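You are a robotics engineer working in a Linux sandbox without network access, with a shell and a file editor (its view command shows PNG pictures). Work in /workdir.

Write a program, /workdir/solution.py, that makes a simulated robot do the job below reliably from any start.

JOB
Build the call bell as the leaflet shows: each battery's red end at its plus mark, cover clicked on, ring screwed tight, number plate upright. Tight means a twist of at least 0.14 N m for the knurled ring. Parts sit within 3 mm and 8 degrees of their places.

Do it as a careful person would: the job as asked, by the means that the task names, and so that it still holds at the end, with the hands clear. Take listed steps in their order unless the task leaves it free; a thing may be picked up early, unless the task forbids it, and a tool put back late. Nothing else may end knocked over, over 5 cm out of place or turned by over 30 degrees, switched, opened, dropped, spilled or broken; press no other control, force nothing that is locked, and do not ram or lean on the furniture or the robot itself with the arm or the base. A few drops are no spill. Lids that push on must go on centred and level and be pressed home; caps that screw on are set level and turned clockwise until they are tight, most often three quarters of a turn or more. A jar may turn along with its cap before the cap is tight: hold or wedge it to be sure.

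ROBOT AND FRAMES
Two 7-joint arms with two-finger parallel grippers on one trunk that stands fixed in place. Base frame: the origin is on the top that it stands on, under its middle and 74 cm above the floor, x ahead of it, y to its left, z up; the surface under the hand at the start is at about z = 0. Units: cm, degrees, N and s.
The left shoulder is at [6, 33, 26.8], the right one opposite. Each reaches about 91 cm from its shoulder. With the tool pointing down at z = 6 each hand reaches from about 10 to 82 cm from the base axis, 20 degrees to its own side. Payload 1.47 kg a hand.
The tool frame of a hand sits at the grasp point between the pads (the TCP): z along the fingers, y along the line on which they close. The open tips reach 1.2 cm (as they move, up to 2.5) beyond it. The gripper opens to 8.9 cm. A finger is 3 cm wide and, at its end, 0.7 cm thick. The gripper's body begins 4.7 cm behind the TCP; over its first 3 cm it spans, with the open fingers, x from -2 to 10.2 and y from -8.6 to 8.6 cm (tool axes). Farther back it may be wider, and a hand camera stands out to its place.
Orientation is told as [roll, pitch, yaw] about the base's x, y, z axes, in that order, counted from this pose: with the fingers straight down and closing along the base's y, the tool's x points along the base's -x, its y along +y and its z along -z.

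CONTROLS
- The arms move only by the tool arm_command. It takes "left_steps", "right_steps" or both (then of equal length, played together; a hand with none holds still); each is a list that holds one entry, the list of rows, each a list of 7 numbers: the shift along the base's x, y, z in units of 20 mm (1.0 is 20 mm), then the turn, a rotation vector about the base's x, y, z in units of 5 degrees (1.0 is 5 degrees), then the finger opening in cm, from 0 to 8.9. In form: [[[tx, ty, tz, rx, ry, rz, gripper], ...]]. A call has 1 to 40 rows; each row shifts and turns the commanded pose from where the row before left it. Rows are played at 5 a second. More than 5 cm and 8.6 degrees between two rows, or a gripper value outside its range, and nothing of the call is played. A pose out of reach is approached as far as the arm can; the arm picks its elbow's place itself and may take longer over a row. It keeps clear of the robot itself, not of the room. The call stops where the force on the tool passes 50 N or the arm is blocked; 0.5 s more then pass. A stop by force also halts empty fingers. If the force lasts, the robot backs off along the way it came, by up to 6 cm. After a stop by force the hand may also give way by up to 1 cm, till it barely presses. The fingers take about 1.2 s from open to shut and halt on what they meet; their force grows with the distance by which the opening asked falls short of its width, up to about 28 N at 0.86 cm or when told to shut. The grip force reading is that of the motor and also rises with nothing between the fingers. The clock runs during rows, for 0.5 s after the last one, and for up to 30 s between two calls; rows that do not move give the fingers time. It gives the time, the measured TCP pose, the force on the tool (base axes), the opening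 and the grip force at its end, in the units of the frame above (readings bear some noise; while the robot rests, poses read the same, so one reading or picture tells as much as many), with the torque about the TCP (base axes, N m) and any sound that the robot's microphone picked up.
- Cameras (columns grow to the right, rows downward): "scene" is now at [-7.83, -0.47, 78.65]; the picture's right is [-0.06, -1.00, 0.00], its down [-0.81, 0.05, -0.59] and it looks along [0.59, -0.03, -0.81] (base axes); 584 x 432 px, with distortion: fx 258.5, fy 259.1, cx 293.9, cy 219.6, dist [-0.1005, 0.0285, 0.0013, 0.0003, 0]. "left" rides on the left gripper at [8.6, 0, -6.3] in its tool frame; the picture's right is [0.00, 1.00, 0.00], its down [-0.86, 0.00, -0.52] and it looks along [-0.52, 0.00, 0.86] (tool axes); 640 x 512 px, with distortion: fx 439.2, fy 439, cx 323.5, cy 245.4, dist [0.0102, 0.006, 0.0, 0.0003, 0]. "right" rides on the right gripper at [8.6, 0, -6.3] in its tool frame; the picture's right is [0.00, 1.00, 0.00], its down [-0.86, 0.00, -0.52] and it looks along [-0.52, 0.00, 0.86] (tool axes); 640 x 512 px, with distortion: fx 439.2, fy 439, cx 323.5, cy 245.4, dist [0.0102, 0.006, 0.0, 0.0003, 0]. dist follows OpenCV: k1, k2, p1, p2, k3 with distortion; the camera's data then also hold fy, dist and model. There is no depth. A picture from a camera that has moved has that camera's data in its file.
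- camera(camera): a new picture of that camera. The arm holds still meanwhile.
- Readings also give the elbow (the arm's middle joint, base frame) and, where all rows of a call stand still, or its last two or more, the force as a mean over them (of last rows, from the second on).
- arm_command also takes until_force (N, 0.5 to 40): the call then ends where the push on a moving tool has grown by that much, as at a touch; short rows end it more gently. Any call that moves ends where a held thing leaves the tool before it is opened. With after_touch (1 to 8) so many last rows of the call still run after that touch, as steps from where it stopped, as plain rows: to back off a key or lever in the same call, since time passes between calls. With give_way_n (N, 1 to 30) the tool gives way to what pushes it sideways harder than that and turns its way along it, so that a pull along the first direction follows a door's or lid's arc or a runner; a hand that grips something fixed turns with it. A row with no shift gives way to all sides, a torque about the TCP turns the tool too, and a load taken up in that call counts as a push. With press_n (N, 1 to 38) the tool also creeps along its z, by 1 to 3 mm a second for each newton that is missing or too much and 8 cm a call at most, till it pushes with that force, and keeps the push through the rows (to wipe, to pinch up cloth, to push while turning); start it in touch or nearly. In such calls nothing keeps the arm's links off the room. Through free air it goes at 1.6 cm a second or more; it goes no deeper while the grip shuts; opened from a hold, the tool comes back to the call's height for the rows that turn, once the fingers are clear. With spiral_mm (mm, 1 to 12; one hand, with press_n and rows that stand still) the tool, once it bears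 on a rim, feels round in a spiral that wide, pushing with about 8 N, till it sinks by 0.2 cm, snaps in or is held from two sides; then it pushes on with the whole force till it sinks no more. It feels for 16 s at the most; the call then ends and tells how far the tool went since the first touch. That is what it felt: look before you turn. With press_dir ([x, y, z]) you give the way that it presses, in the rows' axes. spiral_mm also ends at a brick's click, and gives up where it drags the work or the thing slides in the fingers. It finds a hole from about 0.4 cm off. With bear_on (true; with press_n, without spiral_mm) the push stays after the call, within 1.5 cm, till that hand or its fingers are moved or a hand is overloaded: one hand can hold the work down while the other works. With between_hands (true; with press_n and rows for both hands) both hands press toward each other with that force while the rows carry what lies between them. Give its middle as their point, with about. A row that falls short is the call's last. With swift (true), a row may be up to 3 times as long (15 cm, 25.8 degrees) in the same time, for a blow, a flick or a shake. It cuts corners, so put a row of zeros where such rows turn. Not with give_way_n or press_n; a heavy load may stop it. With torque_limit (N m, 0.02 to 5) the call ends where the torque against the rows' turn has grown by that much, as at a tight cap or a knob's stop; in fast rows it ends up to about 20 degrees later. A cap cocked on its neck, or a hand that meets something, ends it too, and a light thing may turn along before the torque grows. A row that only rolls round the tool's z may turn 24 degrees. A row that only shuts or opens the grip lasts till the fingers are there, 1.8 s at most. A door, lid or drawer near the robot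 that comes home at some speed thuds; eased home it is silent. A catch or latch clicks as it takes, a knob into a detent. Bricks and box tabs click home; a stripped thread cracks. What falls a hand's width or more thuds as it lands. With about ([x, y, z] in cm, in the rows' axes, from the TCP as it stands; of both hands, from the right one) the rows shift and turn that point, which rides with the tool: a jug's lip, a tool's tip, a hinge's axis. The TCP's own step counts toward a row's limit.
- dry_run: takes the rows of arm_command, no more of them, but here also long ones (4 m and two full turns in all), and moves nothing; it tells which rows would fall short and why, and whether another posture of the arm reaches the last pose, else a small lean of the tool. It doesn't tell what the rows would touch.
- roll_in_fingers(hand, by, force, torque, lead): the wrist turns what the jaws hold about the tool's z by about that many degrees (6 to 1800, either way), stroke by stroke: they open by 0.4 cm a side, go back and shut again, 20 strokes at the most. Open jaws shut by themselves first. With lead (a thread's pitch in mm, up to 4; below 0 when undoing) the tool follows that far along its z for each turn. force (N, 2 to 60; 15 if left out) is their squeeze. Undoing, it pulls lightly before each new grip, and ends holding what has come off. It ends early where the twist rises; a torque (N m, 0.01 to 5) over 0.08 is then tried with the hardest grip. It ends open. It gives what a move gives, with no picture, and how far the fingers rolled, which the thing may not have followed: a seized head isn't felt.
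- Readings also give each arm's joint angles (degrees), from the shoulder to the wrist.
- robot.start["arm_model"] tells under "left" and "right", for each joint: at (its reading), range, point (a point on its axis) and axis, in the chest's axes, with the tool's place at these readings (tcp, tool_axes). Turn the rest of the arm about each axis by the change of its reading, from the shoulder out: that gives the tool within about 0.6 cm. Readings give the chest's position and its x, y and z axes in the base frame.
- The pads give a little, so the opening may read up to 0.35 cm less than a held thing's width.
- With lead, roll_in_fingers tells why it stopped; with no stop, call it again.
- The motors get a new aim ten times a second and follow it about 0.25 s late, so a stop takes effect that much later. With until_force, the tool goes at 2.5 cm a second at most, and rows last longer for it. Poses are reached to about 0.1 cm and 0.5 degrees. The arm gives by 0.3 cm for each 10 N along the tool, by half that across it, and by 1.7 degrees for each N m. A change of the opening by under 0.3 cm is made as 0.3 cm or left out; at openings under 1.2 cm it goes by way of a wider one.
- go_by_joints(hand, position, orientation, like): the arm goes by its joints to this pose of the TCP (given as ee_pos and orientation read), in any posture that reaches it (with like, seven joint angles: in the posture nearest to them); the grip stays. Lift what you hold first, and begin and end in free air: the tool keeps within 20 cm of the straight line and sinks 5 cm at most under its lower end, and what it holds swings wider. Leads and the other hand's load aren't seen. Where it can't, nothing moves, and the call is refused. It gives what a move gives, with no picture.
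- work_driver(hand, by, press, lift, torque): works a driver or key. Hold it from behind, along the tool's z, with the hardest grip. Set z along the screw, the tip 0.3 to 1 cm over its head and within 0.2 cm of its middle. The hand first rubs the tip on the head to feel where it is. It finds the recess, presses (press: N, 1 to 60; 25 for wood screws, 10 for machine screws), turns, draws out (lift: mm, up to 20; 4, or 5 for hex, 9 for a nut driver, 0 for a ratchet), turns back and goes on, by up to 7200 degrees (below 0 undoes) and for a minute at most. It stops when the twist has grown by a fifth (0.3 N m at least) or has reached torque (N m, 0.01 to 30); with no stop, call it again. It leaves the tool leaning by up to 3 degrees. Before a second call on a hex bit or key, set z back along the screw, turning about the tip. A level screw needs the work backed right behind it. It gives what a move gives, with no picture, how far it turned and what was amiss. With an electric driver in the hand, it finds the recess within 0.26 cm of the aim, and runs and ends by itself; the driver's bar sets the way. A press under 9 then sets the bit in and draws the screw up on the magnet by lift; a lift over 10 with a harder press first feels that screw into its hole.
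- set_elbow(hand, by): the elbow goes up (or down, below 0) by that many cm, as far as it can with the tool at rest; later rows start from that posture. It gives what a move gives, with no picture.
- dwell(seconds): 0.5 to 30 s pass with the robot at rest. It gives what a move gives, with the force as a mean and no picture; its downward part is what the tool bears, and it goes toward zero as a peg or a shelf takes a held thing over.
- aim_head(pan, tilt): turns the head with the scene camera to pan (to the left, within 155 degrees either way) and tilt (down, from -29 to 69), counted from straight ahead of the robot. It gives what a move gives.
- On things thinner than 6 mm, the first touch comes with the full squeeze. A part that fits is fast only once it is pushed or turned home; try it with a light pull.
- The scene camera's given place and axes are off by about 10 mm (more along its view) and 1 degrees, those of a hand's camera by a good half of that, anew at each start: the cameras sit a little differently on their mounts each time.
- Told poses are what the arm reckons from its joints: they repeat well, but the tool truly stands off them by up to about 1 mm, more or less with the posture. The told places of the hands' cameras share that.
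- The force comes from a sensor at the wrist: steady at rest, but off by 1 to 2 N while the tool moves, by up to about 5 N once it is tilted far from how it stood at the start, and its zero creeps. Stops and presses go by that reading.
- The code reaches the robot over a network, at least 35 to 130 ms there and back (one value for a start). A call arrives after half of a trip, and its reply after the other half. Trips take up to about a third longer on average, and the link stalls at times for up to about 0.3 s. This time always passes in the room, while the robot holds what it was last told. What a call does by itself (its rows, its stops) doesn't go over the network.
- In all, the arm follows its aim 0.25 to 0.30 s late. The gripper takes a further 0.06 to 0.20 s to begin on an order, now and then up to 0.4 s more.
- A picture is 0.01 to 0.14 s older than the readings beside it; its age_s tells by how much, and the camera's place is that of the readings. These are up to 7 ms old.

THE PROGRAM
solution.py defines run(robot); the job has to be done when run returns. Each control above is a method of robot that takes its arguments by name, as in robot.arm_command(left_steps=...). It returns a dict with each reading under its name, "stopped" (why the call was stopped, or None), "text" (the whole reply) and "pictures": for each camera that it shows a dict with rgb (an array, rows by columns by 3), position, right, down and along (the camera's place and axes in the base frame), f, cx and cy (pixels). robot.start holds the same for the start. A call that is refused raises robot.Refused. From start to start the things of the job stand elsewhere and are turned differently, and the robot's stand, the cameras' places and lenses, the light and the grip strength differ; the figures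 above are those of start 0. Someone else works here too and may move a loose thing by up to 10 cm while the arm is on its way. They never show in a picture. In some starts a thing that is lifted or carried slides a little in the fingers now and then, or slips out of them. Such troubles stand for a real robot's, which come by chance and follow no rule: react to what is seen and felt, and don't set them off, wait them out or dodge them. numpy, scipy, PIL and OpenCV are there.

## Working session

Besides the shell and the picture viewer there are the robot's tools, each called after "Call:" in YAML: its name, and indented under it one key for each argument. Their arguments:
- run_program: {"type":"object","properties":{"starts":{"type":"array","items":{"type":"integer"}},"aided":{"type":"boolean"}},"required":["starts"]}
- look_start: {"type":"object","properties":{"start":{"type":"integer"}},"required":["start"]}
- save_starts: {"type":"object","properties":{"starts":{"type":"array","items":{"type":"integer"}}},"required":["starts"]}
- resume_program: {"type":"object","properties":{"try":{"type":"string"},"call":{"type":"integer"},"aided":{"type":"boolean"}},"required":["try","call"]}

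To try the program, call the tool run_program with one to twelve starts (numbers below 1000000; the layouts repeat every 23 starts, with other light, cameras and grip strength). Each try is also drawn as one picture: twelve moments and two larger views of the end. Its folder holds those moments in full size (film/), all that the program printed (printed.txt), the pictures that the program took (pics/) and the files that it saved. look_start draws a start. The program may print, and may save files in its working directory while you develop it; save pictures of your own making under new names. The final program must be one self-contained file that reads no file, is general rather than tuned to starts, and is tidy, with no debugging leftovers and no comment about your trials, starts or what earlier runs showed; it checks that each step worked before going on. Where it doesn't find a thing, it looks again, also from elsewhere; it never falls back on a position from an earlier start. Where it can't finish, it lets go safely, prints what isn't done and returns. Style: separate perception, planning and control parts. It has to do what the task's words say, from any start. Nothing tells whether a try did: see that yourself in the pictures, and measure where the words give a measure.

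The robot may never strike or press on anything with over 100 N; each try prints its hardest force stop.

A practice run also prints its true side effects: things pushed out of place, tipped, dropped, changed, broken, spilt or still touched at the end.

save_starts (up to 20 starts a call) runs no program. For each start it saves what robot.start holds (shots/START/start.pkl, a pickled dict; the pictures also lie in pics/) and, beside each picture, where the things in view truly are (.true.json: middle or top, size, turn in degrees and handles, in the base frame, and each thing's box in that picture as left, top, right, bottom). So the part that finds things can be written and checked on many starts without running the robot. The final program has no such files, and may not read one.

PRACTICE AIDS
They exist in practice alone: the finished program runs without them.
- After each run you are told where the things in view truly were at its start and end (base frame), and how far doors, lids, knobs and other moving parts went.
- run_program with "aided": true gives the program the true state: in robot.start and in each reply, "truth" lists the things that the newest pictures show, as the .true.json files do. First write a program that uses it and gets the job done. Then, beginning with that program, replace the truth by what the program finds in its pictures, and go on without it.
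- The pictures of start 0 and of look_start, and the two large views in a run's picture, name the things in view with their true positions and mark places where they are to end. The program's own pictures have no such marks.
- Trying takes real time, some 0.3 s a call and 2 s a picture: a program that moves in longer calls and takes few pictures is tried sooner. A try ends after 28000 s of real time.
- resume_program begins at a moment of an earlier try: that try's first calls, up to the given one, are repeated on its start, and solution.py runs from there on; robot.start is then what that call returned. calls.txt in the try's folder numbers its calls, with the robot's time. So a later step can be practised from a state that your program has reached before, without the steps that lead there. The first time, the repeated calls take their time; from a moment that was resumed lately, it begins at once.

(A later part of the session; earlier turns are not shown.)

```bash
cd /workdir && cat src/c3_scene.py
```

```text
# ======================================================================================
# Perception: what stands where
# ======================================================================================

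LEVELS, FOOT_LEVELS = (0.0, 1.0), (FLOOR, 2.4, 3.5)
CONVINCING = 0.55
ON_TABLE = (0.3, 0.3, 0.01, 0.03, 0.03, 2)


def table_colour(views):
    """The commonest colour of the top in front of the robot."""
    spots = grid(np.arange(12.0, 80), np.arange(-30.0, 35), [0])
    samples = []
    for view in views:
        pixels = view.project(spots)
        samples.append(view.read(view.rgb, pixels[view.read(open_pixels(view, ()), pixels) > 0]) + 1)
    samples = np.concatenate(samples)
    samples = samples[samples.sum(1) > 0.6 * np.median(samples.sum(1))]
    hues = np.log(samples[:, [0, 2]] / samples[:, 1:2])
    near = cKDTree(hues).query_ball_point(hues[::10], 0.05)
    return np.median(samples[max(near, key=len)], axis=0)


def find_top(view, things):
    """Points on the table top: the bare part that the view shows in one piece, and where the things stand."""
    xs, ys = np.arange(-40.0, 130), np.arange(-110.0, 110)
    spots = grid(xs, ys, [0])
    bare = view.read(likeness(view, "table") * open_pixels(view, things), view.project(spots)) > 0.5
    bare = cv2.morphologyEx(np.uint8(bare).reshape(len(xs), len(ys)), cv2.MORPH_OPEN, np.ones((3, 3)))
    labels = cv2.connectedComponents(cv2.dilate(bare, np.ones((15, 15))))[1].ravel()
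    largest = np.bincount(labels, bare.ravel()).argmax()
    return spots[(labels == largest) & (bare.ravel() > 0)]


def within_reach(places):
    return (places[:, 0] > -30) & (np.linalg.norm(places[:, :2], axis=1) < 105) & (np.abs(places[:, 1]) < 68)


def sightings(thing, views, others, allowed, levels, count):
    """Poses in which the views may show a thing, best first; one that is astray may be in any lie that it can keep."""
    finds = []
    for lie in thing.shape.lies[int(thing.kind == "plate"):None if thing.astray else 1]:
        search = Search(thing, views, others, fallen=thing.astray)
        finds += search.find([shift(z=level) @ lie for level in levels], allowed, count)
    return sorted(finds, key=lambda find: -find.score)


def search_for(thing, views, others, allowed=within_reach, levels=LEVELS):
    """The convincing finds of a thing on the table or, if it is a part, at one of the levels; best first."""
    found = []
    for find in sightings(thing, views, others, allowed, levels if thing.kind in PARTS else [0.0], 4):
        if find.score > CONVINCING - 0.15 * (thing.kind == "leaflet") and all(
                np.linalg.norm(find.middle - other.middle) > 0.55 * thing.shape.reach for other in found):
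            found.append(find)
    return found


def find_boards(views, others):
    """The two boards: of all that look like one, the best two that do not overlap."""
    pairs = [(a, b) for a in search_for(Thing("battery board"), views, others) + [None]
             for b in search_for(Thing("parts board"), views, others) + [None]
             if a is None or b is None or np.linalg.norm(a.middle - b.middle) > 14]
    boards = [board for board in max(pairs, key=lambda pair: sum(b.score for b in pair if b)) if board]
    for board in boards:
        fit_edges(board, views, others, ON_TABLE)
    return boards


def face_cradles(board, views, others):
    """Turns the battery board so that its posts are on the side where the views show them."""
    feet = np.array([stud.frame[:3, 3] for stud in board.shape.studs])
    sides = [board.frame, board.frame @ turn(z=180)]
    contrasts = []
    for frame in sides:
        values = [0.0]
        for view in views:
            patches = apply(frame, feet[:, None] + spread_over(0.45, 0.55, [-0.2], 7))
            shown = view.shows(patches.reshape(-1, 3), others).reshape(patches.shape[:2]).all(1)
            greys = np.log(view.read(view.rgb, view.project(patches[shown])).sum(-1) + 20)
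            values += list(greys.std(1))
        contrasts.append(np.median(values))
    board.frame = sides[int(np.argmax(contrasts))]


def find_plate(board, views, others):
    """The plate in its stand, at either side of the parts board; the board is turned to match."""
    search = Search(Thing("plate"), views, others)
    tries = []
    for side in (board.frame, board.frame @ turn(z=180)):
        plate = search.refine(side @ STAND, (0.25, 0.25, 0, 1, 1, 1.5), 6)
        plate.score = search.score(plate)
        tries.append((plate, side))
    plate, board.frame = max(tries, key=lambda pair: pair[0].score)
    return plate if plate.score > 0.45 else None


def find_cloth(views, things):
    """Points that fill the room which the red cloth may take up, or None."""
    step = 1.25
    xs, ys = np.arange(0, 115, step), np.arange(-60, 75, step)
    points = grid(xs, ys, np.arange(0.6, 13.5, step))
    votes, vetoes = np.zeros(len(points), bool), np.zeros(len(points), bool)
    for view in views:
        mask = cv2.morphologyEx(np.uint8(likeness(view, "cloth") > 0.5), cv2.MORPH_CLOSE, np.ones((11, 11)))
        pixels = view.project(points)
        shown = view.read(open_pixels(view, things), pixels) > 0
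        votes |= shown & (view.read(mask, pixels) > 0)
        vetoes |= shown & (view.read(mask, pixels) == 0)
    filled = (votes & ~vetoes).reshape(len(xs), len(ys), -1)
    _, labels, stats, _ = cv2.connectedComponentsWithStats(np.uint8(filled[..., :2].any(2)))
    ground = (labels > 0) & (stats[labels, cv2.CC_STAT_AREA] * step ** 2 > 50)
    heights = 1.5 + 1.7 * step * distance_transform_edt(ground)
    filled &= ground[..., None] & (points[:, 2].reshape(filled.shape) < heights[..., None])
    return cKDTree(points[filled.ravel()]) if filled.any() else None


def find_plus_marks(foot, views):
    """For each battery bay, the way along the foot's y (1 or -1) to its red plus mark; None if that is not clear."""
    cross = np.r_[spread_over(0.4, 0, [1.7]), spread_over(0, 0.4, [1.7])]
    ways = []
    for bay in BAYS:
        redness = []
        for way in (-1, 1):
            points = apply(foot.frame, cross + (bay, HOLDER[1] + 1.63 * way, 0))
            colours = np.concatenate([view.read(view.rgb, view.project(points[view.shows(points, [foot])]))
                                      for view in views])
            redness.append(np.median(colours[:, 0] - colours[:, 1]) if len(colours) else np.nan)
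        if not abs(redness[1] - redness[0]) > 8:
            return None
        ways.append(1 if redness[1] > redness[0] else -1)
    return ways


def calibrate(camera, views):
    """Learns from a hand camera's first views how it shows the table and, by the wide open fingers, how it sits."""
    views = camera.first_views = camera.first_views + views
    camera.table = table_colour(views)
    if len(views) < 3:
        return
    blend, tool = copy.copy(views[0]), views[0].tool
    blend.rgb, blend.tool, blend.robot_bodies, blend.cache = np.mean([view.rgb for view in views], 0), None, [], {}
    search, fits = Search(Thing("fingers"), [blend], ()), []
    for scale in (0.5, 0.8, 1.0, 1.2):
        fit = search.refine(tool, scale * np.array((0.8, 0.8, 0.8, 1, 1, 1)), 18, 300)
        fits.append((fit_edges(fit, [blend], (), (1, 1, 1, 2, 2, 2), (8, 4, 2, 1.5), spacing=2.0)[0], fit))
    share, fit = max(fits, key=lambda pair: pair[0])
    if share > 0.7:
        camera.error, camera.calibrated = inverse(blend.told) @ tool @ inverse(fit.frame) @ blend.frame, True
    print("calibrate", np.array([f[0] for f in fits]), np.r_[difference(camera.error, np.eye(4))].round(4).tolist())  # DEV


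def straightened(thing):
    """The thing as it is or, if it is round, spun about its axis so that its y is level."""
    axis, (x, y, z) = thing.shape.axis, thing.frame[2, :3]
    if axis is None:
        return thing
    spin = np.degrees(np.arctan2(y, x) if axis else np.arctan2(-y, z))
    return thing.at(turned_about(thing.middle, spin * thing.frame[:3, axis], thing.frame))


def levelled(thing, levels):
    """The thing's pose if it lies flat at one of the levels, or None if it clearly does not."""
    thing = straightened(thing)
    tilt = angle_between(thing.up, UP)
    frame = turned_about(thing.middle, unit(np.cross(thing.up, UP)) * tilt, thing.frame)
    sink = min((level + thing.lie[2, 3] - frame[2, 3] for level in levels), key=abs, default=np.inf)
    return shift(z=sink) @ frame if tilt < (15 if thing.shape.soft else 7) and abs(sink) < 0.45 else None


def pattern_match(part, views, others):
    """How clearly the views show the part's pattern where it would be; below zero, they show that it is not there."""
    points, total = apply(part.frame, part.shape.falls.pattern), 0.0
    for view in views if len(points) else ():
        pixels = view.project(points[view.shows(points, others) & ~part.hides(view.eye, points, -0.04)])
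        own_edges = view.project(apply(part.frame, outline(part, view, (), 2.0)[0]))
        pixels = pixels[cdist(pixels, own_edges).min(1, initial=9) > 3]
        total += ((view.read(edge_distances(view).min(0), pixels) < 2) - 0.3).sum() / len(points)
    return total / len(views)


def free_fit(part, views, others, supports):
    """The share of agreeing edges and the best fit of a part in all freedoms; one astray is tried in all lies."""
    def nearby(places):
        return np.linalg.norm((places - part.middle)[:, :2], axis=1) < 7

    apart = [other for other in others if other not in supports]
    starts = [(part, scale) for scale in (1.0, 1.0, 1.3, 0.3)]
    if part.astray:
        finds = sightings(part, views, apart, nearby, LEVELS + FOOT_LEVELS * len(supports), 1)
        starts += [(find, scale) for find in finds[:12] if find.score > finds[0].score - 0.2 for scale in (1.0, 0.3)]
    fits = []
    for start, scale in starts:
        on_edge = part.kind == "plate" and start.upright
        spread = np.array((0.5, 0.3, 0.4, 3, 8, 4) if on_edge else (0.5, 0.5, 0.5, 14, 14, 8))
        search = Search(start, views, apart, supports)
        fit = straightened(search.refine(start.frame, scale * spread, 15, axes=start.frame[:3, :3]))
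        share = fit_edges(fit, views, others, (0.3, 0.3, 0.3, 4, 4, 4)).mean()
        fits.append((share + part.astray * (search.score(fit) + pattern_match(fit, views, others)), share, fit))
    return max(fits, key=lambda each: each[0])[1:]


def pin_down(thing, views, others, seats=()):
    """Fits a part to close views, starting from its pose; returns its score in each view.

    A pose that is level, on the table, a board or one of the seats, is preferred if it fits about as well.
    """
    supports = [other for other in others if other.kind == "foot" and other.distance(thing.middle) < 3.5]
    apart = [other for other in others if other not in supports]
    share, best = free_fit(thing, views, others, supports)
    levels = [seat[2, 3] for seat in seats if np.linalg.norm((seat - best.frame)[:2, 3]) < 0.5]
    on_foot = levels or any(foot.distance(np.r_[best.middle[:2], best.heights.min()]) < 0.3 for foot in supports)
    frame = levelled(best, levels if on_foot else LEVELS)
    if frame is not None:
        flat = thing.at(frame)
        flat_share = fit_edges(flat, views, others, (0.3, 0.3, 0.04, 0.05, 0.05, 3), (4, 3, 2, 1.5)).mean()
        print("   level %.2f %.2f tilt %.1f" % (flat_share, share, angle_between(best.frame[:3, 2], UP)))  # DEV
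        if flat_share > share - 0.12:
            best = flat
        elif -0.15 < flat.middle[2] - best.middle[2] < (0.15 if on_foot else np.inf):
            best = thing.at(frame)
    thing.frame = shift(z=max(0.0, -best.heights.min())) @ straightened(best).frame
    return np.array([Search(thing, [view], apart, supports).score(best) for view in views])


def take_imprint(part, view, others, doubt):
    """Fits a held part whose place along the pads is in doubt, and notes every edge that it shows between them."""
    across, part.imprint = view.tool[:3, 1], None
    along = unit(np.cross(across, UP))
    level = np.c_[along, across, np.cross(along, across)]
    if doubt > 0.3:
        part.frame = Search(part, [view], ()).refine(part.frame, (doubt, 0.02, 0.02, 0, 0.3, 0), 15, axes=level).frame
    fit_edges(part, [view], others, (0.12, 0.05, 0.004, 0.1, 0.4, 0.3), (6, 4, 2, 1.5), level)
    edges, direction = edge_pixels(view)
    pixels, normals = np.argwhere(edges)[:, ::-1], np.c_[np.cos(direction[edges]), np.sin(direction[edges])]
    inside = part.hides(view.eye, view.eye + 30 * view.rays(pixels), 0.06)
    points, turned = outline(part, view, (), 2.0)
    covered = ~view.shows(apply(part.frame, points), others)
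    points, turned = points[covered], turned[covered]
    if inside.any():
        pixels, normals = pixels[inside][::1 + inside.sum() // 500], normals[inside][::1 + inside.sum() // 500]
        pixels, found = nearest_edges(view, pixels, normals, 1.5)
        track = view.eye + np.arange(4, 18, 0.05)[:, None] * view.rays(pixels)[:, None]
        spots = track[np.arange(len(track)), np.maximum(part.distance(track), 0).argmin(1)]
        found &= view.shows(spots, others)
        points, turned = np.r_[points, apply(inverse(part.frame), spots[found])], np.r_[turned, normals[found]]
    part.imprint = points, turned
    print("   imprint", part.kind, len(points), (np.abs(turned[:, 1]) > 0.5).sum())  # DEV


def imprint_match(part, view):
    """The share of the imprint's crosswise edges, which any slide between the pads would move, that the view shows."""
    points, normals = outline(part, view, ())
    crosswise = np.abs(normals[:, 1]) > 0.5
    if not crosswise.any():
        return 0.0
    pixels = view.project(apply(part.frame, points[crosswise]))
    edges, found = nearest_edges(view, pixels, normals[crosswise], 2)
    return float((found & (np.linalg.norm(edges - pixels, axis=1) < 1.2)).mean())


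def fit_load(part, view):
    """Follows a part where it has clearly moved between the pads; tells whether it has slid or swung by much."""
    axes, steady = view.tool[:3, :3], imprint_match(part, view)
    fits = [(max(steady + 0.2, 0.55), part)]
    for scale in (0.2, 0.5, 1.0, 1.5) if steady < 0.65 else ():
        spread = scale * np.array((0.5, 0.02, 0.5, 0.3, 10, 0.3))
        slid = Search(part, [view], ()).refine(part.frame, spread, 15, axes=axes)
        fit_edges(slid, [view], (), (0.2, 0.03, 0.2, 0.2, 3, 0.2), axes=axes)
        offset, spin = difference(slid.frame, part.frame)
        fits.append((imprint_match(slid, view) - 0.08 * np.linalg.norm(offset) - 0.005 * np.linalg.norm(spin), slid))
    best = max(fits, key=lambda pair: pair[0])[1]
    offset, spin = (axes.T @ change for change in difference(best.frame, part.frame))
    print("   load", part.kind, "steady %.2f" % steady, np.array([f[0] for f in fits]), "change", offset, spin)  # DEV
    part.frame = best.frame
    return np.hypot(offset[0], offset[2]) > 0.2 or abs(spin[1]) > 3


def keep_track(thing, views, others, freedom=ON_TABLE, reaches=(8, 5, 3, 1.5)):
    """Corrects the pose of the foot or a board; tells whether the views show it about where it was."""
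    search, fits = Search(thing, views, others), []
    for spread in (0.0, 0.4, 1.2):
        fit = search.refine(thing.frame, spread * np.array((1, 1, 0, 0, 0, 5)), 9 if spread else 0)
        fits.append((fit_edges(fit, views, others, freedom, reaches).mean() - spread / 8, fit))
    share, fit = max(fits, key=lambda pair: pair[0])
    print("   follow", thing.kind, np.array([f[0] for f in fits]), "change", np.r_[difference(fit.frame, thing.frame)])  # DEV
    if share > 0.35:
        thing.frame = standing(*fit.frame[:2, 3], 0, yaw_of(fit.frame))
    return share > 0.35
```

```bash
cd /workdir && cat src/f_scout.py
```

```text
# ======================================================================================
# The job: looking around
# ======================================================================================

STATIONS = [(0, 38, 36), (0, 24, 8), (0, 46, 10), (0, 68, 10),
            (1, 26, -20), (0, 12, 14), (0, 62, 34), (0, 84, 8), (0, -10, 22),
            (1, 48, -32), (1, 76, -18), (1, 12, -12), (1, -10, -22)]
CLOSE, WIDE = (20, 27, 36), (38, 48)
BY_ONE_VIEW = (0.2, 0.2, 0.02, 0.08, 0.08, 1), (6, 4, 2, 1.5)
KIT = {"battery": 2, "cover": 1, "module": 1, "button": 1, "ring": 1, "plate": 1}


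class Scout:
    """Takes the pictures that perception needs, and keeps the world up to date."""

    def __init__(self, link, mover):
        self.link, self.mover, self.planner, self.arms = link, mover, mover.planner, mover.arms
        self.world = self.planner.world
        pictures = link.robot.start["pictures"]
        self.cameras = {arm: Camera(inverse(arm.tool) @ told_pose(pictures[arm.hand])) for arm in self.arms}
        self.foot, self.fitted = Thing("foot"), []

    def robot_bodies(self, looking=None):
        bodies = [solid.corners() for solid in MAST]
        for arm in self.arms:
            bodies += arm.chain.bodies(arm.joints)[:1 if arm is looking else None]
        return bodies

    def snap(self, arm):
        picture = self.link.call("camera", camera=arm.hand)["pictures"][arm.hand]
        return View(self.cameras[arm], picture, arm.opening, self.robot_bodies(arm))

    def look_at(self, arm, target, distances, earlier=(), **options):
        eyes = [view.eye for view in earlier]
        self.mover.travel(arm, self.planner.viewpoints(arm, target, distances, eyes, **options))
        if arm.load is None and arm.opening < 1:
            arm.open(4.0)
        return self.snap(arm)

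    def overview(self):
        """A picture from the head."""
        self.link.call("aim_head", pan=10, tilt=60)
        picture = self.link.call("camera", camera="scene")["pictures"]["scene"]
        view = View(Camera(), picture, robot_bodies=self.robot_bodies())
        view.camera.table = table_colour([view])
        return view

    def tour(self, stations, earlier=()):
        """Wide views from those of the stations that can be reached; a camera's first ones also calibrate it."""
        views = []
        for index, x, y in stations:
            try:
                views.append(self.look_at(self.arms[index], np.array([x, y, 0.0]), [52], earlier, tilts=(0, 10, 20)))
            except NoWay:
                continue
        for camera in {view.camera for view in views if not view.camera.calibrated}:
            calibrate(camera, [view for view in views if view.camera is camera])
        return views

    def survey(self):
        """Finds the whole kit and what stands around it; returns the ways to the plus marks."""
        self.mover.clear_view()
        overview, views, stations = self.overview(), self.tour(STATIONS[:4]), STATIONS[4:]
        while True:
            leaflets = search_for(Thing("leaflet"), views + [overview], [])[:1]
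            feet = search_for(self.foot, views, leaflets)
            if leaflets and feet or not stations:
                break
            views += self.tour([stations.pop(0)])
        if not feet:
            raise Lost("the foot is nowhere to be seen")
        self.foot.frame = feet[0].frame
        fit_edges(self.foot, views, leaflets, ON_TABLE)
        for leaflet in leaflets:
            leaflet.frame = Search(leaflet, views, []).refine(leaflet.frame, (1.2, 1.2, 0, 0, 0, 2)).frame
        self.world.things, self.world.unseen = leaflets + [self.foot], 8.0
        while not self.take_stock(views) and stations:
            views += self.tour([stations.pop(0)])
        self.world.unseen = 0.0
        return self.read_marks()

    def take_stock(self, views):
        """Finds the boards, the parts and the cloth afresh; tells whether nothing is missing."""
        things = self.world.things = self.world.all("leaflet", "foot")
        things += find_boards(views, things)
        for kind, count in list(KIT.items())[:-1]:
            things += search_for(Thing(kind), views, things)[:count]
        for board in self.world.all("parts board"):
            things += filter(None, [find_plate(board, views, self.world.besides(board))])
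        for board in self.world.all("battery board"):
            face_cradles(board, views, self.world.besides(board))
        self.world.cloth = find_cloth(views, things)
        print("stock", [(t.kind, t.middle.round(1).tolist(), round(yaw_of(t.frame)), round(t.score, 2)) for t in things])  # DEV
        return all(len(self.world.all(kind)) == count for kind, count in KIT.items())

    def read_marks(self):
        """Looks at the foot from close by till its pose and plus marks are clear; returns the ways to the marks."""
        seen = []
        for _ in range(4):
            arm, views = self.two_views(self.foot.middle, seen)
            if self.refit(self.foot, views):
                seen += views
                ways = find_plus_marks(self.foot, seen)
                if ways:
                    return ways
            else:
                self.find_foot(arm, views[-1])
                seen = []
        raise Trouble("the plus marks cannot be made out")

    def prepare(self, arm):
        """Makes sure that the arm's camera is calibrated."""
        stations = [station for station in STATIONS if self.arms[station[0]] is arm]
        while not self.cameras[arm].calibrated:
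            if not stations:
                raise NoWay(f"the {arm.hand} camera could not be calibrated")
            self.tour([stations.pop(0)])

    def find_again(self, thing, arm, views):
        """Searches for a thing that has moved: in these views, then around its last place, then everywhere."""
        def tries():
            yield views
            wide = []
            for distance in (38, 48):
                if self.planner.viewpoints(arm, thing.middle, [distance]):
                    wide.append(self.look_at(arm, thing.middle, [distance], wide))
                    yield wide
            for stations in 2 * [STATIONS[:4], STATIONS[5:9], STATIONS[4:5] + STATIONS[9:]]:
                latest = self.tour([each for each in stations if arm.load is None or self.arms[each[0]] is arm], wide)
                wide = wide + latest
                yield latest

        others = self.world.besides(thing)
        on_foot = self.world.besides(thing, self.foot) + self.mounted()
        for group in filter(None, tries()):
            found = search_for(thing, group, others)
            if not found and thing is not self.foot:
                found = search_for(thing, group, on_foot, lambda places: self.foot.distance(places) < 1.0, FOOT_LEVELS)
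            if not found and thing.kind == "plate":
                found = [plate for board in self.world.all("parts board")
                         if (plate := find_plate(board, group, self.world.besides(board, thing)))]
            print("again", thing.kind, [(t.middle.round(1).tolist(), round(t.score, 2)) for t in found])  # DEV
            if found:
                thing.frame = found[0].frame
                return
        raise Lost(f"the {thing.kind} is nowhere to be seen")

    def two_views(self, target, earlier=(), distances=CLOSE):
        """Views of a spot from two sides, by the working arm if it can; returns the arm and the views."""
        for arm in self.mover.by_turns():
            if self.planner.viewpoints(arm, target, distances):
                with suppress(NoWay):
                    self.prepare(arm)
                    first = self.look_at(arm, target, distances, earlier)
                    return arm, [first, self.look_at(arm, target, distances, [*earlier, first])]
        raise NoWay("no hand can get a look at it")

    def locate(self, part, seats):
        """Finds exactly how a part lies, which may be in one of these seats on the foot, and the things beside it."""
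        doubtful = []
        for enough in np.linspace(0.57, 0.47, 6):
            expected, (arm, views) = part.frame, self.two_views(part.middle, doubtful)
            if self.foot.distance(part.middle) < 3.5 and not self.refit(self.foot, views):
                self.find_foot(arm, views[-1])
            twins = [other for other in self.mounted() if other.kind == part.kind]
            scores = pin_down(part, views, self.world.besides(part) + twins, [self.foot.frame @ seat for seat in seats])
            print("locate", part.kind, part.middle, "yaw %.1f tilt %.1f" % (yaw_of(part.frame), angle_between(part.frame[:3, 2], UP)), scores)  # DEV
            if scores.min() > 0.33 and scores.mean() > enough:
                for board in self.world.all("battery board", "parts board"):
                    if board.distance(part.middle) < 3.5 and self.refit(board, views) and board.shape.studs:
                        face_cradles(board, views, self.world.besides(board))
                        print("   board", board.middle, yaw_of(board.frame))  # DEV
                return
            part.frame, part.astray = expected, True
            doubtful = views if scores.max() > 0.5 and not doubtful else []
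            if not doubtful:
                self.find_again(part, arm, views[-1:])
        raise Trouble(f"the {part.kind} cannot be made out clearly")

    def refit(self, thing, views, *limits):
        return keep_track(thing, views, self.world.besides(thing), *limits)

    def check_boards(self):
        """Looks whether the boards still lie where they were, and notes it if not."""
        for board in self.world.all("battery board", "parts board"):
            with suppress(NoWay):
                views = self.two_views(board.middle, distances=WIDE)[1]
                others = self.world.besides(board)
                finds = search_for(board, views, others, lambda places: board.distance(places) < 8)
                print("boards", board.kind, Search(board, views, others).score(board), [(t.middle, t.score) for t in finds])  # DEV
                if finds and finds[0].score > Search(board, views, others).score(board) + 0.1:
                    board.frame = finds[0].frame
                self.refit(board, views)

    def find_foot(self, arm, view):
        """Finds the foot after it has been moved."""
        for _ in range(3):
            self.find_again(self.foot, arm, [view])
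            view = self.look_at(arm, self.foot.middle, [26, 34])
            if self.refit(self.foot, [view], *BY_ONE_VIEW):
                return
        raise Trouble("the foot cannot be made out clearly")

    def check_foot(self, arm, view):
        """Corrects the foot's pose by a view from above it, or finds it again and gives up the present move."""
        if not self.refit(self.foot, [view], *BY_ONE_VIEW):
            self.find_foot(arm, view)
            raise Trouble("the foot has been moved")

    def check_part(self, arm, part):
        """Corrects a part's pose by a view from right above it."""
        view, seen = self.snap(arm), part.at(part.frame)
        share = fit_edges(seen, [view], self.world.besides(part), (0.15, 0.15, 0.01, 0.3, 0.3, 2), (6, 4, 2, 1.5))[0]
        print("   check", part.kind, "%.2f" % share, np.r_[difference(seen.frame, part.frame)])  # DEV
        if share < 0.33 or np.linalg.norm(seen.middle - part.middle) > 0.45:
            part.astray = True
            raise Trouble(f"the {part.kind} is no longer where it was")
        part.frame = seen.frame

    def note_load(self, arm, doubt=0.12):
        """Notes how a part sits in the fingers while it rests on its support."""
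        view = self.snap(arm)
        arm.load.frame = view.tool @ arm.hold
        take_imprint(arm.load, view, self.world.besides(arm.load), doubt)
        arm.hold, arm.slid = inverse(view.tool) @ arm.load.frame, False

    def check_load(self, arm):
        """Finds how the load sits in the fingers now, but for the plate, which shows its edge; returns the view."""
        view = self.snap(arm)
        arm.load.frame = view.tool @ arm.hold
        if arm.load.kind != "plate":
            arm.slid |= fit_load(arm.load, view)
            arm.hold = inverse(view.tool) @ arm.load.frame
        return view

    def mount(self, part, seat):
        """Notes that a part now belongs to the foot."""
        self.world.things.remove(part)
        self.fitted.append((part.kind, seat))
        self.foot.shape = foot_shape([(SHAPES[kind], frame) for kind, frame in self.fitted])

    def mounted(self):
        """The parts that belong to the foot."""
        return [Thing(kind, self.foot.frame @ seat) for kind, seat in self.fitted]
```

```bash
cd /workdir && cat src/d_planning.py
```

```text
# ======================================================================================
# Planning: grips and seats
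# ======================================================================================

DOWN = turn(x=180)
PICK_LIFT, PICK_BACK = 2.8, 3.2
LEANS = {0: 0, 12: 0.7, -12: 1.2, 24: 1.6, -24: 2.6, 35: 2.8, 46: 4.0, 55: 5.5}
CORNER_LEANS = {25: 0, 34: 0.8, 17: 1, 44: 2, -25: 1.5, -17: 2, 0: 4}
STEEP_LEANS = {-34: 4, 55: 5.5, 64: 7}
FORWARD_LEANS, BACKWARD_LEANS = {46: 0, 55: 0, 59: 0, 64: 0.5}, {-27: 1, -34: 1}
TIPPING_SLIDES = np.array([0, 0.45, 0.8, 1.4])
LOW_TIPS = 0.1


def holds(headings, leans, slides=(0.0,), skews=(0,), rises=(0.0,), extra=0.0):
    """Ways to take hold: the hand's heading, lean, slide along the part, skew and rise, and how awkward that is."""
    return [(heading, lean, slide, skew, rise, leans[lean] + 2 * abs(slide) + abs(skew) / 5 + 2 * rise + extra)
            for heading, lean, slide, skew, rise in product(headings, leans, slides, skews, rises)]


class Handling:
    """How a kind of part is held and put in.

    tips is the height of the fingertips above its bottom, entry the height above its seat at which it may
    first touch, enough the one at which it may be let go, push the most force with which the fingers put it in.
    The odd ways to take hold are for when none of the others will do. A fallen part is righted by tipping
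    degrees at a time. A part that may slide down in the fingers unseen is carried higher by sag.
    """

    def __init__(self, tips, entry, enough, push, ways, odd_ways=(), tipping=90, sag=0.0):
        self.tips, self.entry, self.enough, self.push = tips, entry, enough, push
        self.ways, self.odd_ways, self.tipping = ways, odd_ways, tipping
        self.sag, self.hover = sag, entry + 2.5 + sag


ALL_ROUND = range(0, 360, 15)
ROUND_WAYS = holds(ALL_ROUND, LEANS), holds(ALL_ROUND, LEANS | STEEP_LEANS, (-0.7,))
BATTERY_WAYS = (
    holds((0, 180), CORNER_LEANS, (0, -0.5, 0.5, -1.1, 1.1, -1.7, 1.7))
    + holds((90, 270), LEANS, extra=2.0)
    + holds((90, 270), {0: 0}, (-1, 1), extra=2.0)
    + holds((0, 180), {34: 1, 44: 2, -25: 2}, (0, -1.1, 1.1), (-22, 22)),
    holds((0, 180), CORNER_LEANS | STEEP_LEANS, (0, -1.1, 1.1, -1.7, 1.7), (0, -12, 12, -24, 24))
    + holds((90, 270), STEEP_LEANS, extra=2.0)
    + holds((90, 270), {lean: cost for lean, cost in LEANS.items() if lean < 40}, (-0.4, 0.4), extra=2.0)
    + holds((90, 270), {0: 0}, (-1.3, 1.3), extra=2.0))
HANDLING = {
    "battery": Handling(0.14, 1.0, 0.75, 18, *BATTERY_WAYS),
    "cover": Handling(0.6, 1.7, 0.9, 18, holds((0, 90, 180, 270), LEANS, (0, -1, 1)),
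                      holds((0, 90, 180, 270), LEANS | STEEP_LEANS, (0, -1.8, 1.8), (0, -12, 12))),
    "module": Handling(0.8, 0.6, 0.35, 12, *ROUND_WAYS),
    "button": Handling(0.45, 0.4, 0.3, 6, *ROUND_WAYS, tipping=72),
    "ring": Handling(0.75, 2.6, 0.35, 9, *ROUND_WAYS),
    "plate": Handling(2.2, 1.0, 0.35, 16, holds((0, 180), LEANS), tipping=0, sag=2.5),
}


def ways_to_hold(part):
    """The usual and the odd ways to take hold of a part; in the usual ones for a fallen part, the hand can tip it."""
    if part.upright:
        return HANDLING[part.kind].ways, HANDLING[part.kind].odd_ways
    height = np.ptp(part.heights)
    rises = (0, 0.6) if height > 1.2 else (0,)
    if part.lie[2, 2] > -0.9:
        ahead, left, back, right = footward(part.lie) + np.arange(0, 360, 90)[:, None]
        odd = holds([*ahead, *back], LEANS, rises=rises) + holds([*left, *right], LEANS, rises=[max(height - 1.7, 0)])
    else:
        ahead = back = ALL_ROUND[::1 if part.shape.axis else 6]
        odd = holds(ahead, LEANS, rises=rises)
    forward = holds(ahead, FORWARD_LEANS, -TIPPING_SLIDES, rises=rises)
    return forward + holds(back, BACKWARD_LEANS, TIPPING_SLIDES, rises=rises), odd


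def footward(frame):
    """The heading from the top to the bottom of a part that lies on its side."""
    return round(yaw_of(frame @ turn(y=90)))


def hand_pose(position, heading, pitch=0.0):
    """Fingers down with the camera towards heading; pitch leans the fingers to the camera's side."""
    return standing(*position, heading) @ turn(y=-pitch) @ DOWN


def fingertip_pose(pitch, opening, past):
    """The tool pose whose lowest fingertip corners are at height zero, so far past the z axis."""
    side = 1 if pitch >= 0 else -1
    return hand_pose((-side * past, 0, 0), 0, pitch) @ shift(side * PAD_HALF, 0, -tip_depth(opening))


class Grip:
    """A way to hold a part: grasp is the tool's pose in the part's frame, hold the part's in the tool's afterwards.

    They differ by the skew, which the fingers take out as they close. The fingers come down wide and let go loose.
    A battery that is held by its ends does not go into its bay. The lies are those in which the part can be
    put aside, the more upright one first.
    """

    def __init__(self, part, heading=0, pitch=0, slide=0.0, skew=0, rise=0.0, cost=0.0):
        handling, lie = HANDLING[part.kind], turn(z=-heading) @ part.lie
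        tips = rise + (handling.tips if part.upright else LOW_TIPS)
        solids = [apply(lie, solid.corners()) for solid in part.shape.solids]
        between_pads = np.concatenate([corners for corners in solids if corners[:, 2].max() > tips])
        self.width = round(np.ptp(between_pads[:, 1]) + 0.06, 1)
        tipped = turn(y=np.sign(pitch) * handling.tipping) @ lie
        self.lies = [part.shape.resting(tipped)] * int(tipped[2, 2] > lie[2, 2] + 0.5) + [part.lie]
        self.wide = self.width + (0.9 if part.kind == "battery" else 1.4) + abs(skew) / 20
        self.loose = max(round(np.ptp(np.concatenate(solids)[:, 1]) + 0.6, 2), 1.9)
        self.by_ends = part.kind == "battery" and heading % 180 == 90
        past = min(PAD_HALF * np.cos(np.radians(pitch)), 0.22 / np.tan(np.radians(max(abs(pitch), 1))))
        spot, hand = inverse(lie) @ shift(slide, 0, tips), fingertip_pose(pitch, self.width, past)
        self.grasp, self.hold, self.cost = spot @ turn(z=skew) @ hand, inverse(spot @ hand), cost


def alike(part, frame):
    """All the poses in which a part looks as it does in the given one."""
    yaws = range(0, 360, 15) if part.shape.axis == 2 else (0,) if part.kind == "battery" else (0, 180)
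    return [frame @ turn(z=yaw) for yaw in yaws]


def seats(plus_ways):
    """Where the parts belong on the foot; the ring's seat is the start of its thread."""
    return {"battery": [standing(bay, HOLDER[1], 1.7, 90 * way) for bay, way in zip(BAYS, plus_ways)],
            "cover": [shift(*HOLDER, FLOOR)], "module": [shift(*COLLAR, FLOOR)], "button": [shift(*COLLAR, 3.0)],
            "ring": [shift(*COLLAR, 1.9)], "plate": [shift(*SLOT, FLOOR)]}


def misfit(part, frame):
    """How far a part is from a pose: sideways, in height, and in degrees."""
    offset = part.middle - part.at(frame).middle
    axis = part.shape.axis
    if axis is not None:
        angle = angle_between(part.frame[:3, axis], frame[:3, axis])
    else:
        angle = min(np.linalg.norm(difference(part.frame, each)[1]) for each in alike(part, frame))
    return np.linalg.norm(offset[:2]), offset[2], angle


# ======================================================================================
# Planning: postures and ways
# ======================================================================================

Pick = namedtuple("Pick", "cost arm grip joints")
REST = np.array([-60.0, -8, 0, 97, 0, 90, 0])
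SWAY = np.array([1, 1, 1, 1, 0.6, 0.6, 0.3])
BERTH = 6.5


def by_cost(picks):
    return sorted((pick for pick in picks if pick.cost < np.inf), key=lambda pick: pick.cost)


def effort(joints, start):
    """About how many seconds the way from start to each posture takes, with a charge on odd postures."""
    return np.abs(joints - start).max(-1) / 55 + np.abs(joints[..., 2]) / 40 + np.abs(joints[..., 4]) / 70


class Planner:
    """Finds postures and ways that keep clear of all that is known."""

    def __init__(self, world, arms):
        self.world, self.arms = world, arms

    def gaps(self, points, skip):
        """The distance from each point to the table or the nearest thing on it."""
        return np.minimum(self.low_gaps(points, skip), self.leaflet_gaps(points))

    def leaflet_gaps(self, points):
        """The distance from each point to the leaflet, which gets a margin higher up."""
        leaflet = self.world.first("leaflet")
        return leaflet.distance(points) - ramp(points[..., 2], 3, 6) if leaflet else np.full(points.shape[:-1], 12.0)

    def low_gaps(self, points, skip):
        """The distance from each point to the table or the nearest thing on it but for the leaflet."""
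        gaps = points[..., 2].copy()
        for thing in self.world.besides(*skip, self.world.first("leaflet")):
            near = np.linalg.norm(points - thing.middle, axis=-1) - thing.shape.reach - 1 < np.minimum(gaps, 12)
            gaps[near] = np.minimum(gaps[near], thing.distance(points[near]))
        if self.world.cloth is not None:
            low = gaps > points[..., 2] - 20
            gaps[low] = np.minimum(gaps[low], self.world.cloth.query(points[low], distance_upper_bound=12)[0])
        return gaps

    def robot_gaps(self, arm, points):
        """The distance from each point to the mast or the arm's own column."""
        return np.min([solid.distance(points) for solid in MAST + arm.chain.column], axis=0)

    def berth_gaps(self, arm, points):
        """How far each point lies outside the wide berth that the robot keeps around the other arm at its rest."""
        other = next(each for each in self.arms if each is not arm)
        centres, radii = other.chain.all_spheres(tuple(other.rest))
        return (cdist(points.reshape(-1, 3), centres) - radii - BERTH).min(1).reshape(points.shape[:-1])

    def rooms(self, arm, joints, points, skip):
        """The room left in each posture around the arm and these points, which ride with its tool.

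        It is told three times: towards the low things, towards the leaflet and towards the robot itself.
        """
        hand = apply(arm.chain.forward(joints)[0], points)
        centres, radii = arm.chain.spheres(joints)
        upper_arm = np.linalg.norm(hand[:, ::4, None] - centres[:, None, :2], axis=-1) - radii[:2]
        own = np.min([self.robot_gaps(arm, hand).min(1) - 1.0, upper_arm.min((1, 2)),
                      (self.robot_gaps(arm, centres[:, 3:]) - radii[3:]).min(1) + 1.0,
                      self.berth_gaps(arm, hand[:, ::4]).min(1),
                      (self.berth_gaps(arm, centres) - radii).min(1)], axis=0)
        if arm.refused:
            own = np.minimum(own, 0.1 * (cdist(joints * SWAY, np.array(arm.refused) * SWAY).min(1) - 8))
        everything, radii = np.concatenate([hand, centres], 1), np.r_[np.zeros(len(points)), radii]
        low = np.minimum((self.low_gaps(everything, skip) - radii).min(1), hand[..., 2].min(1) - self.world.unseen)
        return np.c_[low, (self.leaflet_gaps(everything) - radii).min(1), 6 * own]

    def travel_rooms(self, arm, joints):
        """The rooms left in each posture around the arm as it is, with its load."""
        points = list(gripper_points(round(arm.opening, 1)))
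        if arm.load is not None:
            skin = arm.load.shape.skin[::2]
            points += [apply(arm.hold, skin - sag * UP) for sag in {0.0, HANDLING[arm.load.kind].sag}]
        return self.rooms(arm, joints, np.concatenate(points), [arm.load])

    def detours(self, arm, ends):
        """Postures by which a way may lead: drawn back from either end, and high ones with either end's wrist."""
        postures = []
        for joints in ends:
            tool = arm.chain.forward(joints)[0][0]
            ways = (UP, -tool[:3, 2], unit(UP + unit((45, 0, 0) - tool[:3, 3] * (1, 1, 0))))
            tools = [pose(length * way) @ tool for way in ways for length in (3, 6, 10, 17, 27)]
            found, reached = arm.chain.solve(np.array(tools), joints)
            postures += list(found[reached & (np.abs(found[:, 6] - joints[6]) < 90)])
            for first, second, fourth in grid((ends[0][0], ends[1][0], 0), (-25, 5), (85, 120)):
                postures.append([first, second, joints[2] / 2, fourth, *joints[4:]])
        return postures

    def route(self, arm, goal):
        """Postures that lead to the goal, by a roomy way if there is one; else by a narrow one, or None."""
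        if any(np.linalg.norm((goal - joints) * SWAY) < 8 for joints in arm.refused):
            return None
        roomy = self.shortest_way(arm, goal, 3.5 if arm.load is None else 2.5, 0.2)
        return roomy or self.shortest_way(arm, goal, 1.0, 0.05)

    def shortest_way(self, arm, goal, margin, widening):
        """The stops of the shortest way, a low one for a load, that keeps the margin but for its ends; or None."""
        ends = np.array([arm.joints, goal])
        end_places, end_rooms = arm.chain.forward(ends)[0][:, :3, 3], self.travel_rooms(arm, ends)

        def clear(postures):
            away = np.linalg.norm(arm.chain.forward(postures)[0][:, None, :3, 3] - end_places, axis=2)
            needed = np.minimum(margin, (end_rooms - 0.3 + widening * away[..., None]).min(1))
            return (self.travel_rooms(arm, postures) >= needed).all(1)

        @lru_cache(None)
        def open_leg(a, b):
            path = np.linspace(stops[a], stops[b], int(np.abs(stops[b] - stops[a]).max() / 3) + 3)
            return clear(path[::4]).all() and clear(path).all()

        stops = ends
        if open_leg(0, 1):
            return self.in_short_legs(arm, ends)
        detours = np.array(self.detours(arm, ends) + arm.trail[-12:])
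        stops = np.r_[ends, detours[clear(detours)]]
        lengths = cdist(stops * SWAY, stops * SWAY) + 20
        if arm.load is not None:
            lengths += 0.5 * np.maximum(0, arm.chain.forward(stops)[0][:, 2, 3] - end_places[:, 2].min()) ** 2
        for _ in range(400):
            before, path = dijkstra(lengths, indices=0, return_predecessors=True)[1], [1]
            if before[1] < 0:
                break
            while path[0]:
                path.insert(0, int(before[path[0]]))
            blocked = next((leg for leg in zip(path, path[1:]) if not open_leg(*leg)), None)
            if blocked is None:
                return self.in_short_legs(arm, stops[path])
            lengths[blocked] = lengths[blocked[::-1]] = np.inf
        return None

    def in_short_legs(self, arm, stops):
        """The stops after the first, with more between them wherever the tool would swing wide or carry a load fast."""
        result = []
        for a, b in zip(stops, stops[1:]):
            places = arm.chain.forward(np.linspace(a, b, 9))[0][:, :3, 3]
            swing = np.linalg.norm(places - np.linspace(places[0], places[-1], 9), axis=1).max()
            sink = places[[0, -1], 2].min() - places[:, 2].min()
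            fast = arm.load is not None and np.linalg.norm(places[-1] - places[0]) > 9
            result += self.in_short_legs(arm, [a, (a + b) / 2, b]) if swing > 15 or sink > 3.5 or fast else [b]
        return result

    def viewpoints(self, arm, target, distances, earlier=(), tilts=(0, 16, 31, 44)):
        """Postures from which the hand camera sees the target, best first; near ones and new sights are preferred."""
        aim = unit(np.array([0, -0.08 if arm.load is None else -0.3, 1.0]))
        tools = []
        for heading, tilt, distance in grid(np.arange(0, 360, 15), tilts, distances):
            tool = hand_pose((0, 0, 0), heading, 31 - tilt)
            camera = tool @ CAMERA_MOUNT
            tools.append(pose(target - distance * camera[:3, :3] @ aim - camera[:3, 3]) @ tool)
        joints, reached = arm.chain.postures(np.array(tools))
        joints, cameras = joints[reached], np.array(tools)[reached] @ CAMERA_MOUNT
        if not len(joints):
            return []
        sights = target - cameras[:, :3, 3]
        lengths = np.linalg.norm(sights, axis=1)
        cost = effort(joints, arm.joints) + 0.4 * lengths
        for eye in earlier:
            cost += 0.2 * np.maximum(0, 42 - angle_between(sights, target - eye))
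        rays = cameras[:, None, :3, 3] + np.linspace(0, 1 - 5 / lengths, 14).T[..., None] * sights[:, None]
        cost += 20 * (self.gaps(rays, [arm.load]).min(1) < 1.0)
        clear = self.travel_rooms(arm, joints).min(1) > 2.5
        return list(joints[clear][np.argsort(cost[clear])])

    def approaches(self, arm, tools, lift, openings, skip, back=0.0, slack=0.0):
        """For each tool pose, the posture that stands off it by lift and back, and its cost.

        The cost is high within the leaflet's margin, and infinite where more room is lacking than slack.
        """
        tools = np.array(tools)
        low, reached = arm.chain.postures(tools)
        high, also = arm.chain.solve(pose(lift) @ tools @ shift(z=-back), low)
        usable = reached & also & (np.abs(high - low).max(1) < 60)
        costs = np.full(len(tools), np.inf)
        if usable.any():
            tools, low = tools[usable], low[usable]
            fingers, body = gripper_points(max(openings))
            fingers = np.concatenate([fingers] + [fingertip_points(opening) for opening in openings])
            fingers = apply(tools, fingers)
            near = np.minimum(self.gaps(fingers, skip).min(1), self.robot_gaps(arm, fingers[:, ::7]).min(1) - 0.6)
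            rooms = np.minimum(self.rooms(arm, low, body, skip), self.rooms(arm, high[usable], body, skip))
            far, firm = rooms.min(1), rooms[:, [0, 2]].min(1)
            cost = 0.25 * effort(high[usable], arm.joints) + 4 * np.abs(tools[:, 2, 1]) + 1.5 * (np.abs(low[:, 4]) > 90)
            cost += 2.4 * ramp(low[:, 3], 65, 29) + 2 * ramp(low[:, 3], 166, 170) + ramp(np.abs(low[:, 6]), 150, 165)
            cost += 5 * np.maximum(0, 0.4 - near) + 0.6 * np.maximum(0, 3 - far) + 6 * np.maximum(0, 0.5 - far)
            cost += sum(3.0 * (np.linalg.norm((high[usable] - joints) * SWAY, axis=1) < 6) for joints in arm.shunned)
            costs[usable] = np.where(np.min([near - 0.03, firm - 0.5, far + 1.0], axis=0) > -slack, cost, np.inf)
        return high, costs

    def placing(self, arm, part, grip, goals, hold=None, charges=0.0):
        """The cheapest of the goals for a part in that grip: its cost, the goal and the posture above it.

        A part that is already in the hand, sitting as hold tells, may be let go a little above the goal.
        """
        hold, slack = (grip.hold, 0.0) if hold is None else (hold, 0.2)
        tools, lift = shift(z=slack) @ np.array(goals) @ inverse(hold), HANDLING[part.kind].hover * UP
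        postures, costs = self.approaches(arm, tools, lift, (grip.width, grip.loose), [part], slack=slack)
        costs += charges
        best = int(np.argmin(costs))
        return costs[best], goals[best], postures[best]

    def shelving(self, arm, part, grip, places, hold=None):
        """Like placing, to put a part aside on one of the places; a fallen part that cannot be tipped is turned."""
        for lie in grip.lies if places else ():
            untipped = lie is grip.lies[-1] and lie[2, 2] < 1
            goals = [place @ lie for place in places
                     if not untipped or np.linalg.norm(difference(place @ lie, part.frame)[1]) > 60]
            charges = 8 * untipped + (np.minimum(self.righting(part, goals), 8) if abs(lie[2, 2]) < 0.5 else 0)
            cost, goal, joints = self.placing(arm, part, grip, goals, hold, charges)
            if cost < np.inf:
                return cost, goal, joints
        return np.inf, None, None

    def righting(self, part, frames):
        """For each pose of a part on its side, the cost of reaching for it with the lean that stands it up."""
        hand = fingertip_pose(59, 7.0, 1.0)
        tools = [standing(*part.at(frame).middle[:2], 0.5, footward(frame)) @ hand for frame in frames]
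        costs = [self.approaches(arm, tools, PICK_LIFT * UP, (7.0,), [part], PICK_BACK)[1] for arm in self.arms]
        return np.min(costs, axis=0)

    def pickings(self, arm, part, ways):
        """Those of the ways in which the arm can take a part, best first."""
        grips, picks = [Grip(part, *way) for way in ways], []
        for openings in {(grip.width, grip.wide) for grip in grips}:
            group = [grip for grip in grips if (grip.width, grip.wide) == openings]
            tools = [part.frame @ grip.grasp for grip in group]
            postures, costs = self.approaches(arm, tools, PICK_LIFT * part.up, openings, [part], PICK_BACK)
            picks += [Pick(cost + grip.cost, arm, grip, joints) for cost, grip, joints in zip(costs, group, postures)]
        return by_cost(picks)

    def transfers(self, arms, part, goals, places, charge):
        """The picks after which a part can go to one of the goals or, at a charge, aside to one of the places.

        The best come first, and the first of the arms is preferred.
        """
        plans = []
        for ways in ways_to_hold(part):
            for pick in by_cost(pick._replace(cost=pick.cost + 2.0 * (arm is not arms[0]))
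                                for arm in arms for pick in self.pickings(arm, part, ways))[:60]:
                if len(plans) > 3 and pick.cost + 0.5 > plans[3].cost:
                    break
                cost = np.inf if pick.grip.by_ends else self.placing(pick.arm, part, pick.grip, goals)[0]
                if cost > charge:
                    cost = min(cost, charge + self.shelving(pick.arm, part, pick.grip, places)[0])
                plans = by_cost(plans + [pick._replace(cost=pick.cost + cost)])
            if plans and plans[0].cost < 12:
                break
        return plans

    def free_places(self, part, foot):
        """Poses in which a part can lie on the bare table with room around it, at some places that lie well apart."""
        spots = grid(np.arange(14, 76, 2), np.arange(-30, 31, 2), [0])
        gaps = np.min([thing.distance(spots + height * UP) - height / 5
                       for thing in self.world.besides(part) for height in (1, 8, 16, 24)], axis=0)
        if self.world.cloth is not None:
            gaps = np.minimum(gaps, self.world.cloth.query(spots)[0])
        gaps = np.min([gaps] + [self.robot_gaps(arm, spots + 10 * UP) - 8 for arm in self.arms], axis=0)
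        ranks = np.linalg.norm(spots - foot.middle, axis=1) + 4 * np.maximum(0, 8 - gaps)
        chosen = []
        for k in np.argsort(ranks):
            if gaps[k] > part.shape.reach + 1 and all(np.linalg.norm(spots[k] - spot) > 6.5 for spot in chosen):
                chosen.append(spots[k])
        return [standing(*spot, yaw_of(foot.frame) + yaw) for spot in chosen[:7] for yaw in range(0, 360, 45)]

    def presses(self, arm, point, skip):
        """Tool poses that put the shut fingertips on a point, each with the posture above it, best first."""
        options = [(heading, pitch) for heading in range(0, 360, 15) for pitch in (0, 15, 30)]
        tools = [standing(*point, heading) @ fingertip_pose(pitch, 0.0, 0.0 if pitch else PAD_HALF)
                 for heading, pitch in options]
        postures, costs = self.approaches(arm, shift(z=0.3) @ np.array(tools), 3 * UP, (0.0,), skip)
        costs += np.array(options)[:, 1] / 5
        return [(tools[k], postures[k]) for k in np.argsort(costs) if costs[k] < np.inf]

    def stroke(self, arm, ring, grip, opening):
        """The longest clockwise turn that the arm can give the ring: its angle, first tool pose, posture above."""
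        tools = [ring.frame @ turn(z=-heading) @ inverse(grip.hold) for heading in range(0, 360, 15)]
        postures, costs = self.approaches(arm, tools, 4 * UP, (grip.width, opening), [ring])
        usable = costs < np.inf
        smooth = (np.abs(np.roll(postures, -1, 0) - postures).max(1) < 40) & usable & np.roll(usable, -1)
        lengths = [int(np.argmin(np.r_[np.roll(smooth, -k)[:14], False])) for k in range(24)]
        first = max(range(24), key=lambda k: lengths[k] - 0.1 * min(np.roll(costs, -k)[:lengths[k] + 1].max(), 9))
        return 15 * lengths[first], tools[first], postures[first]
```

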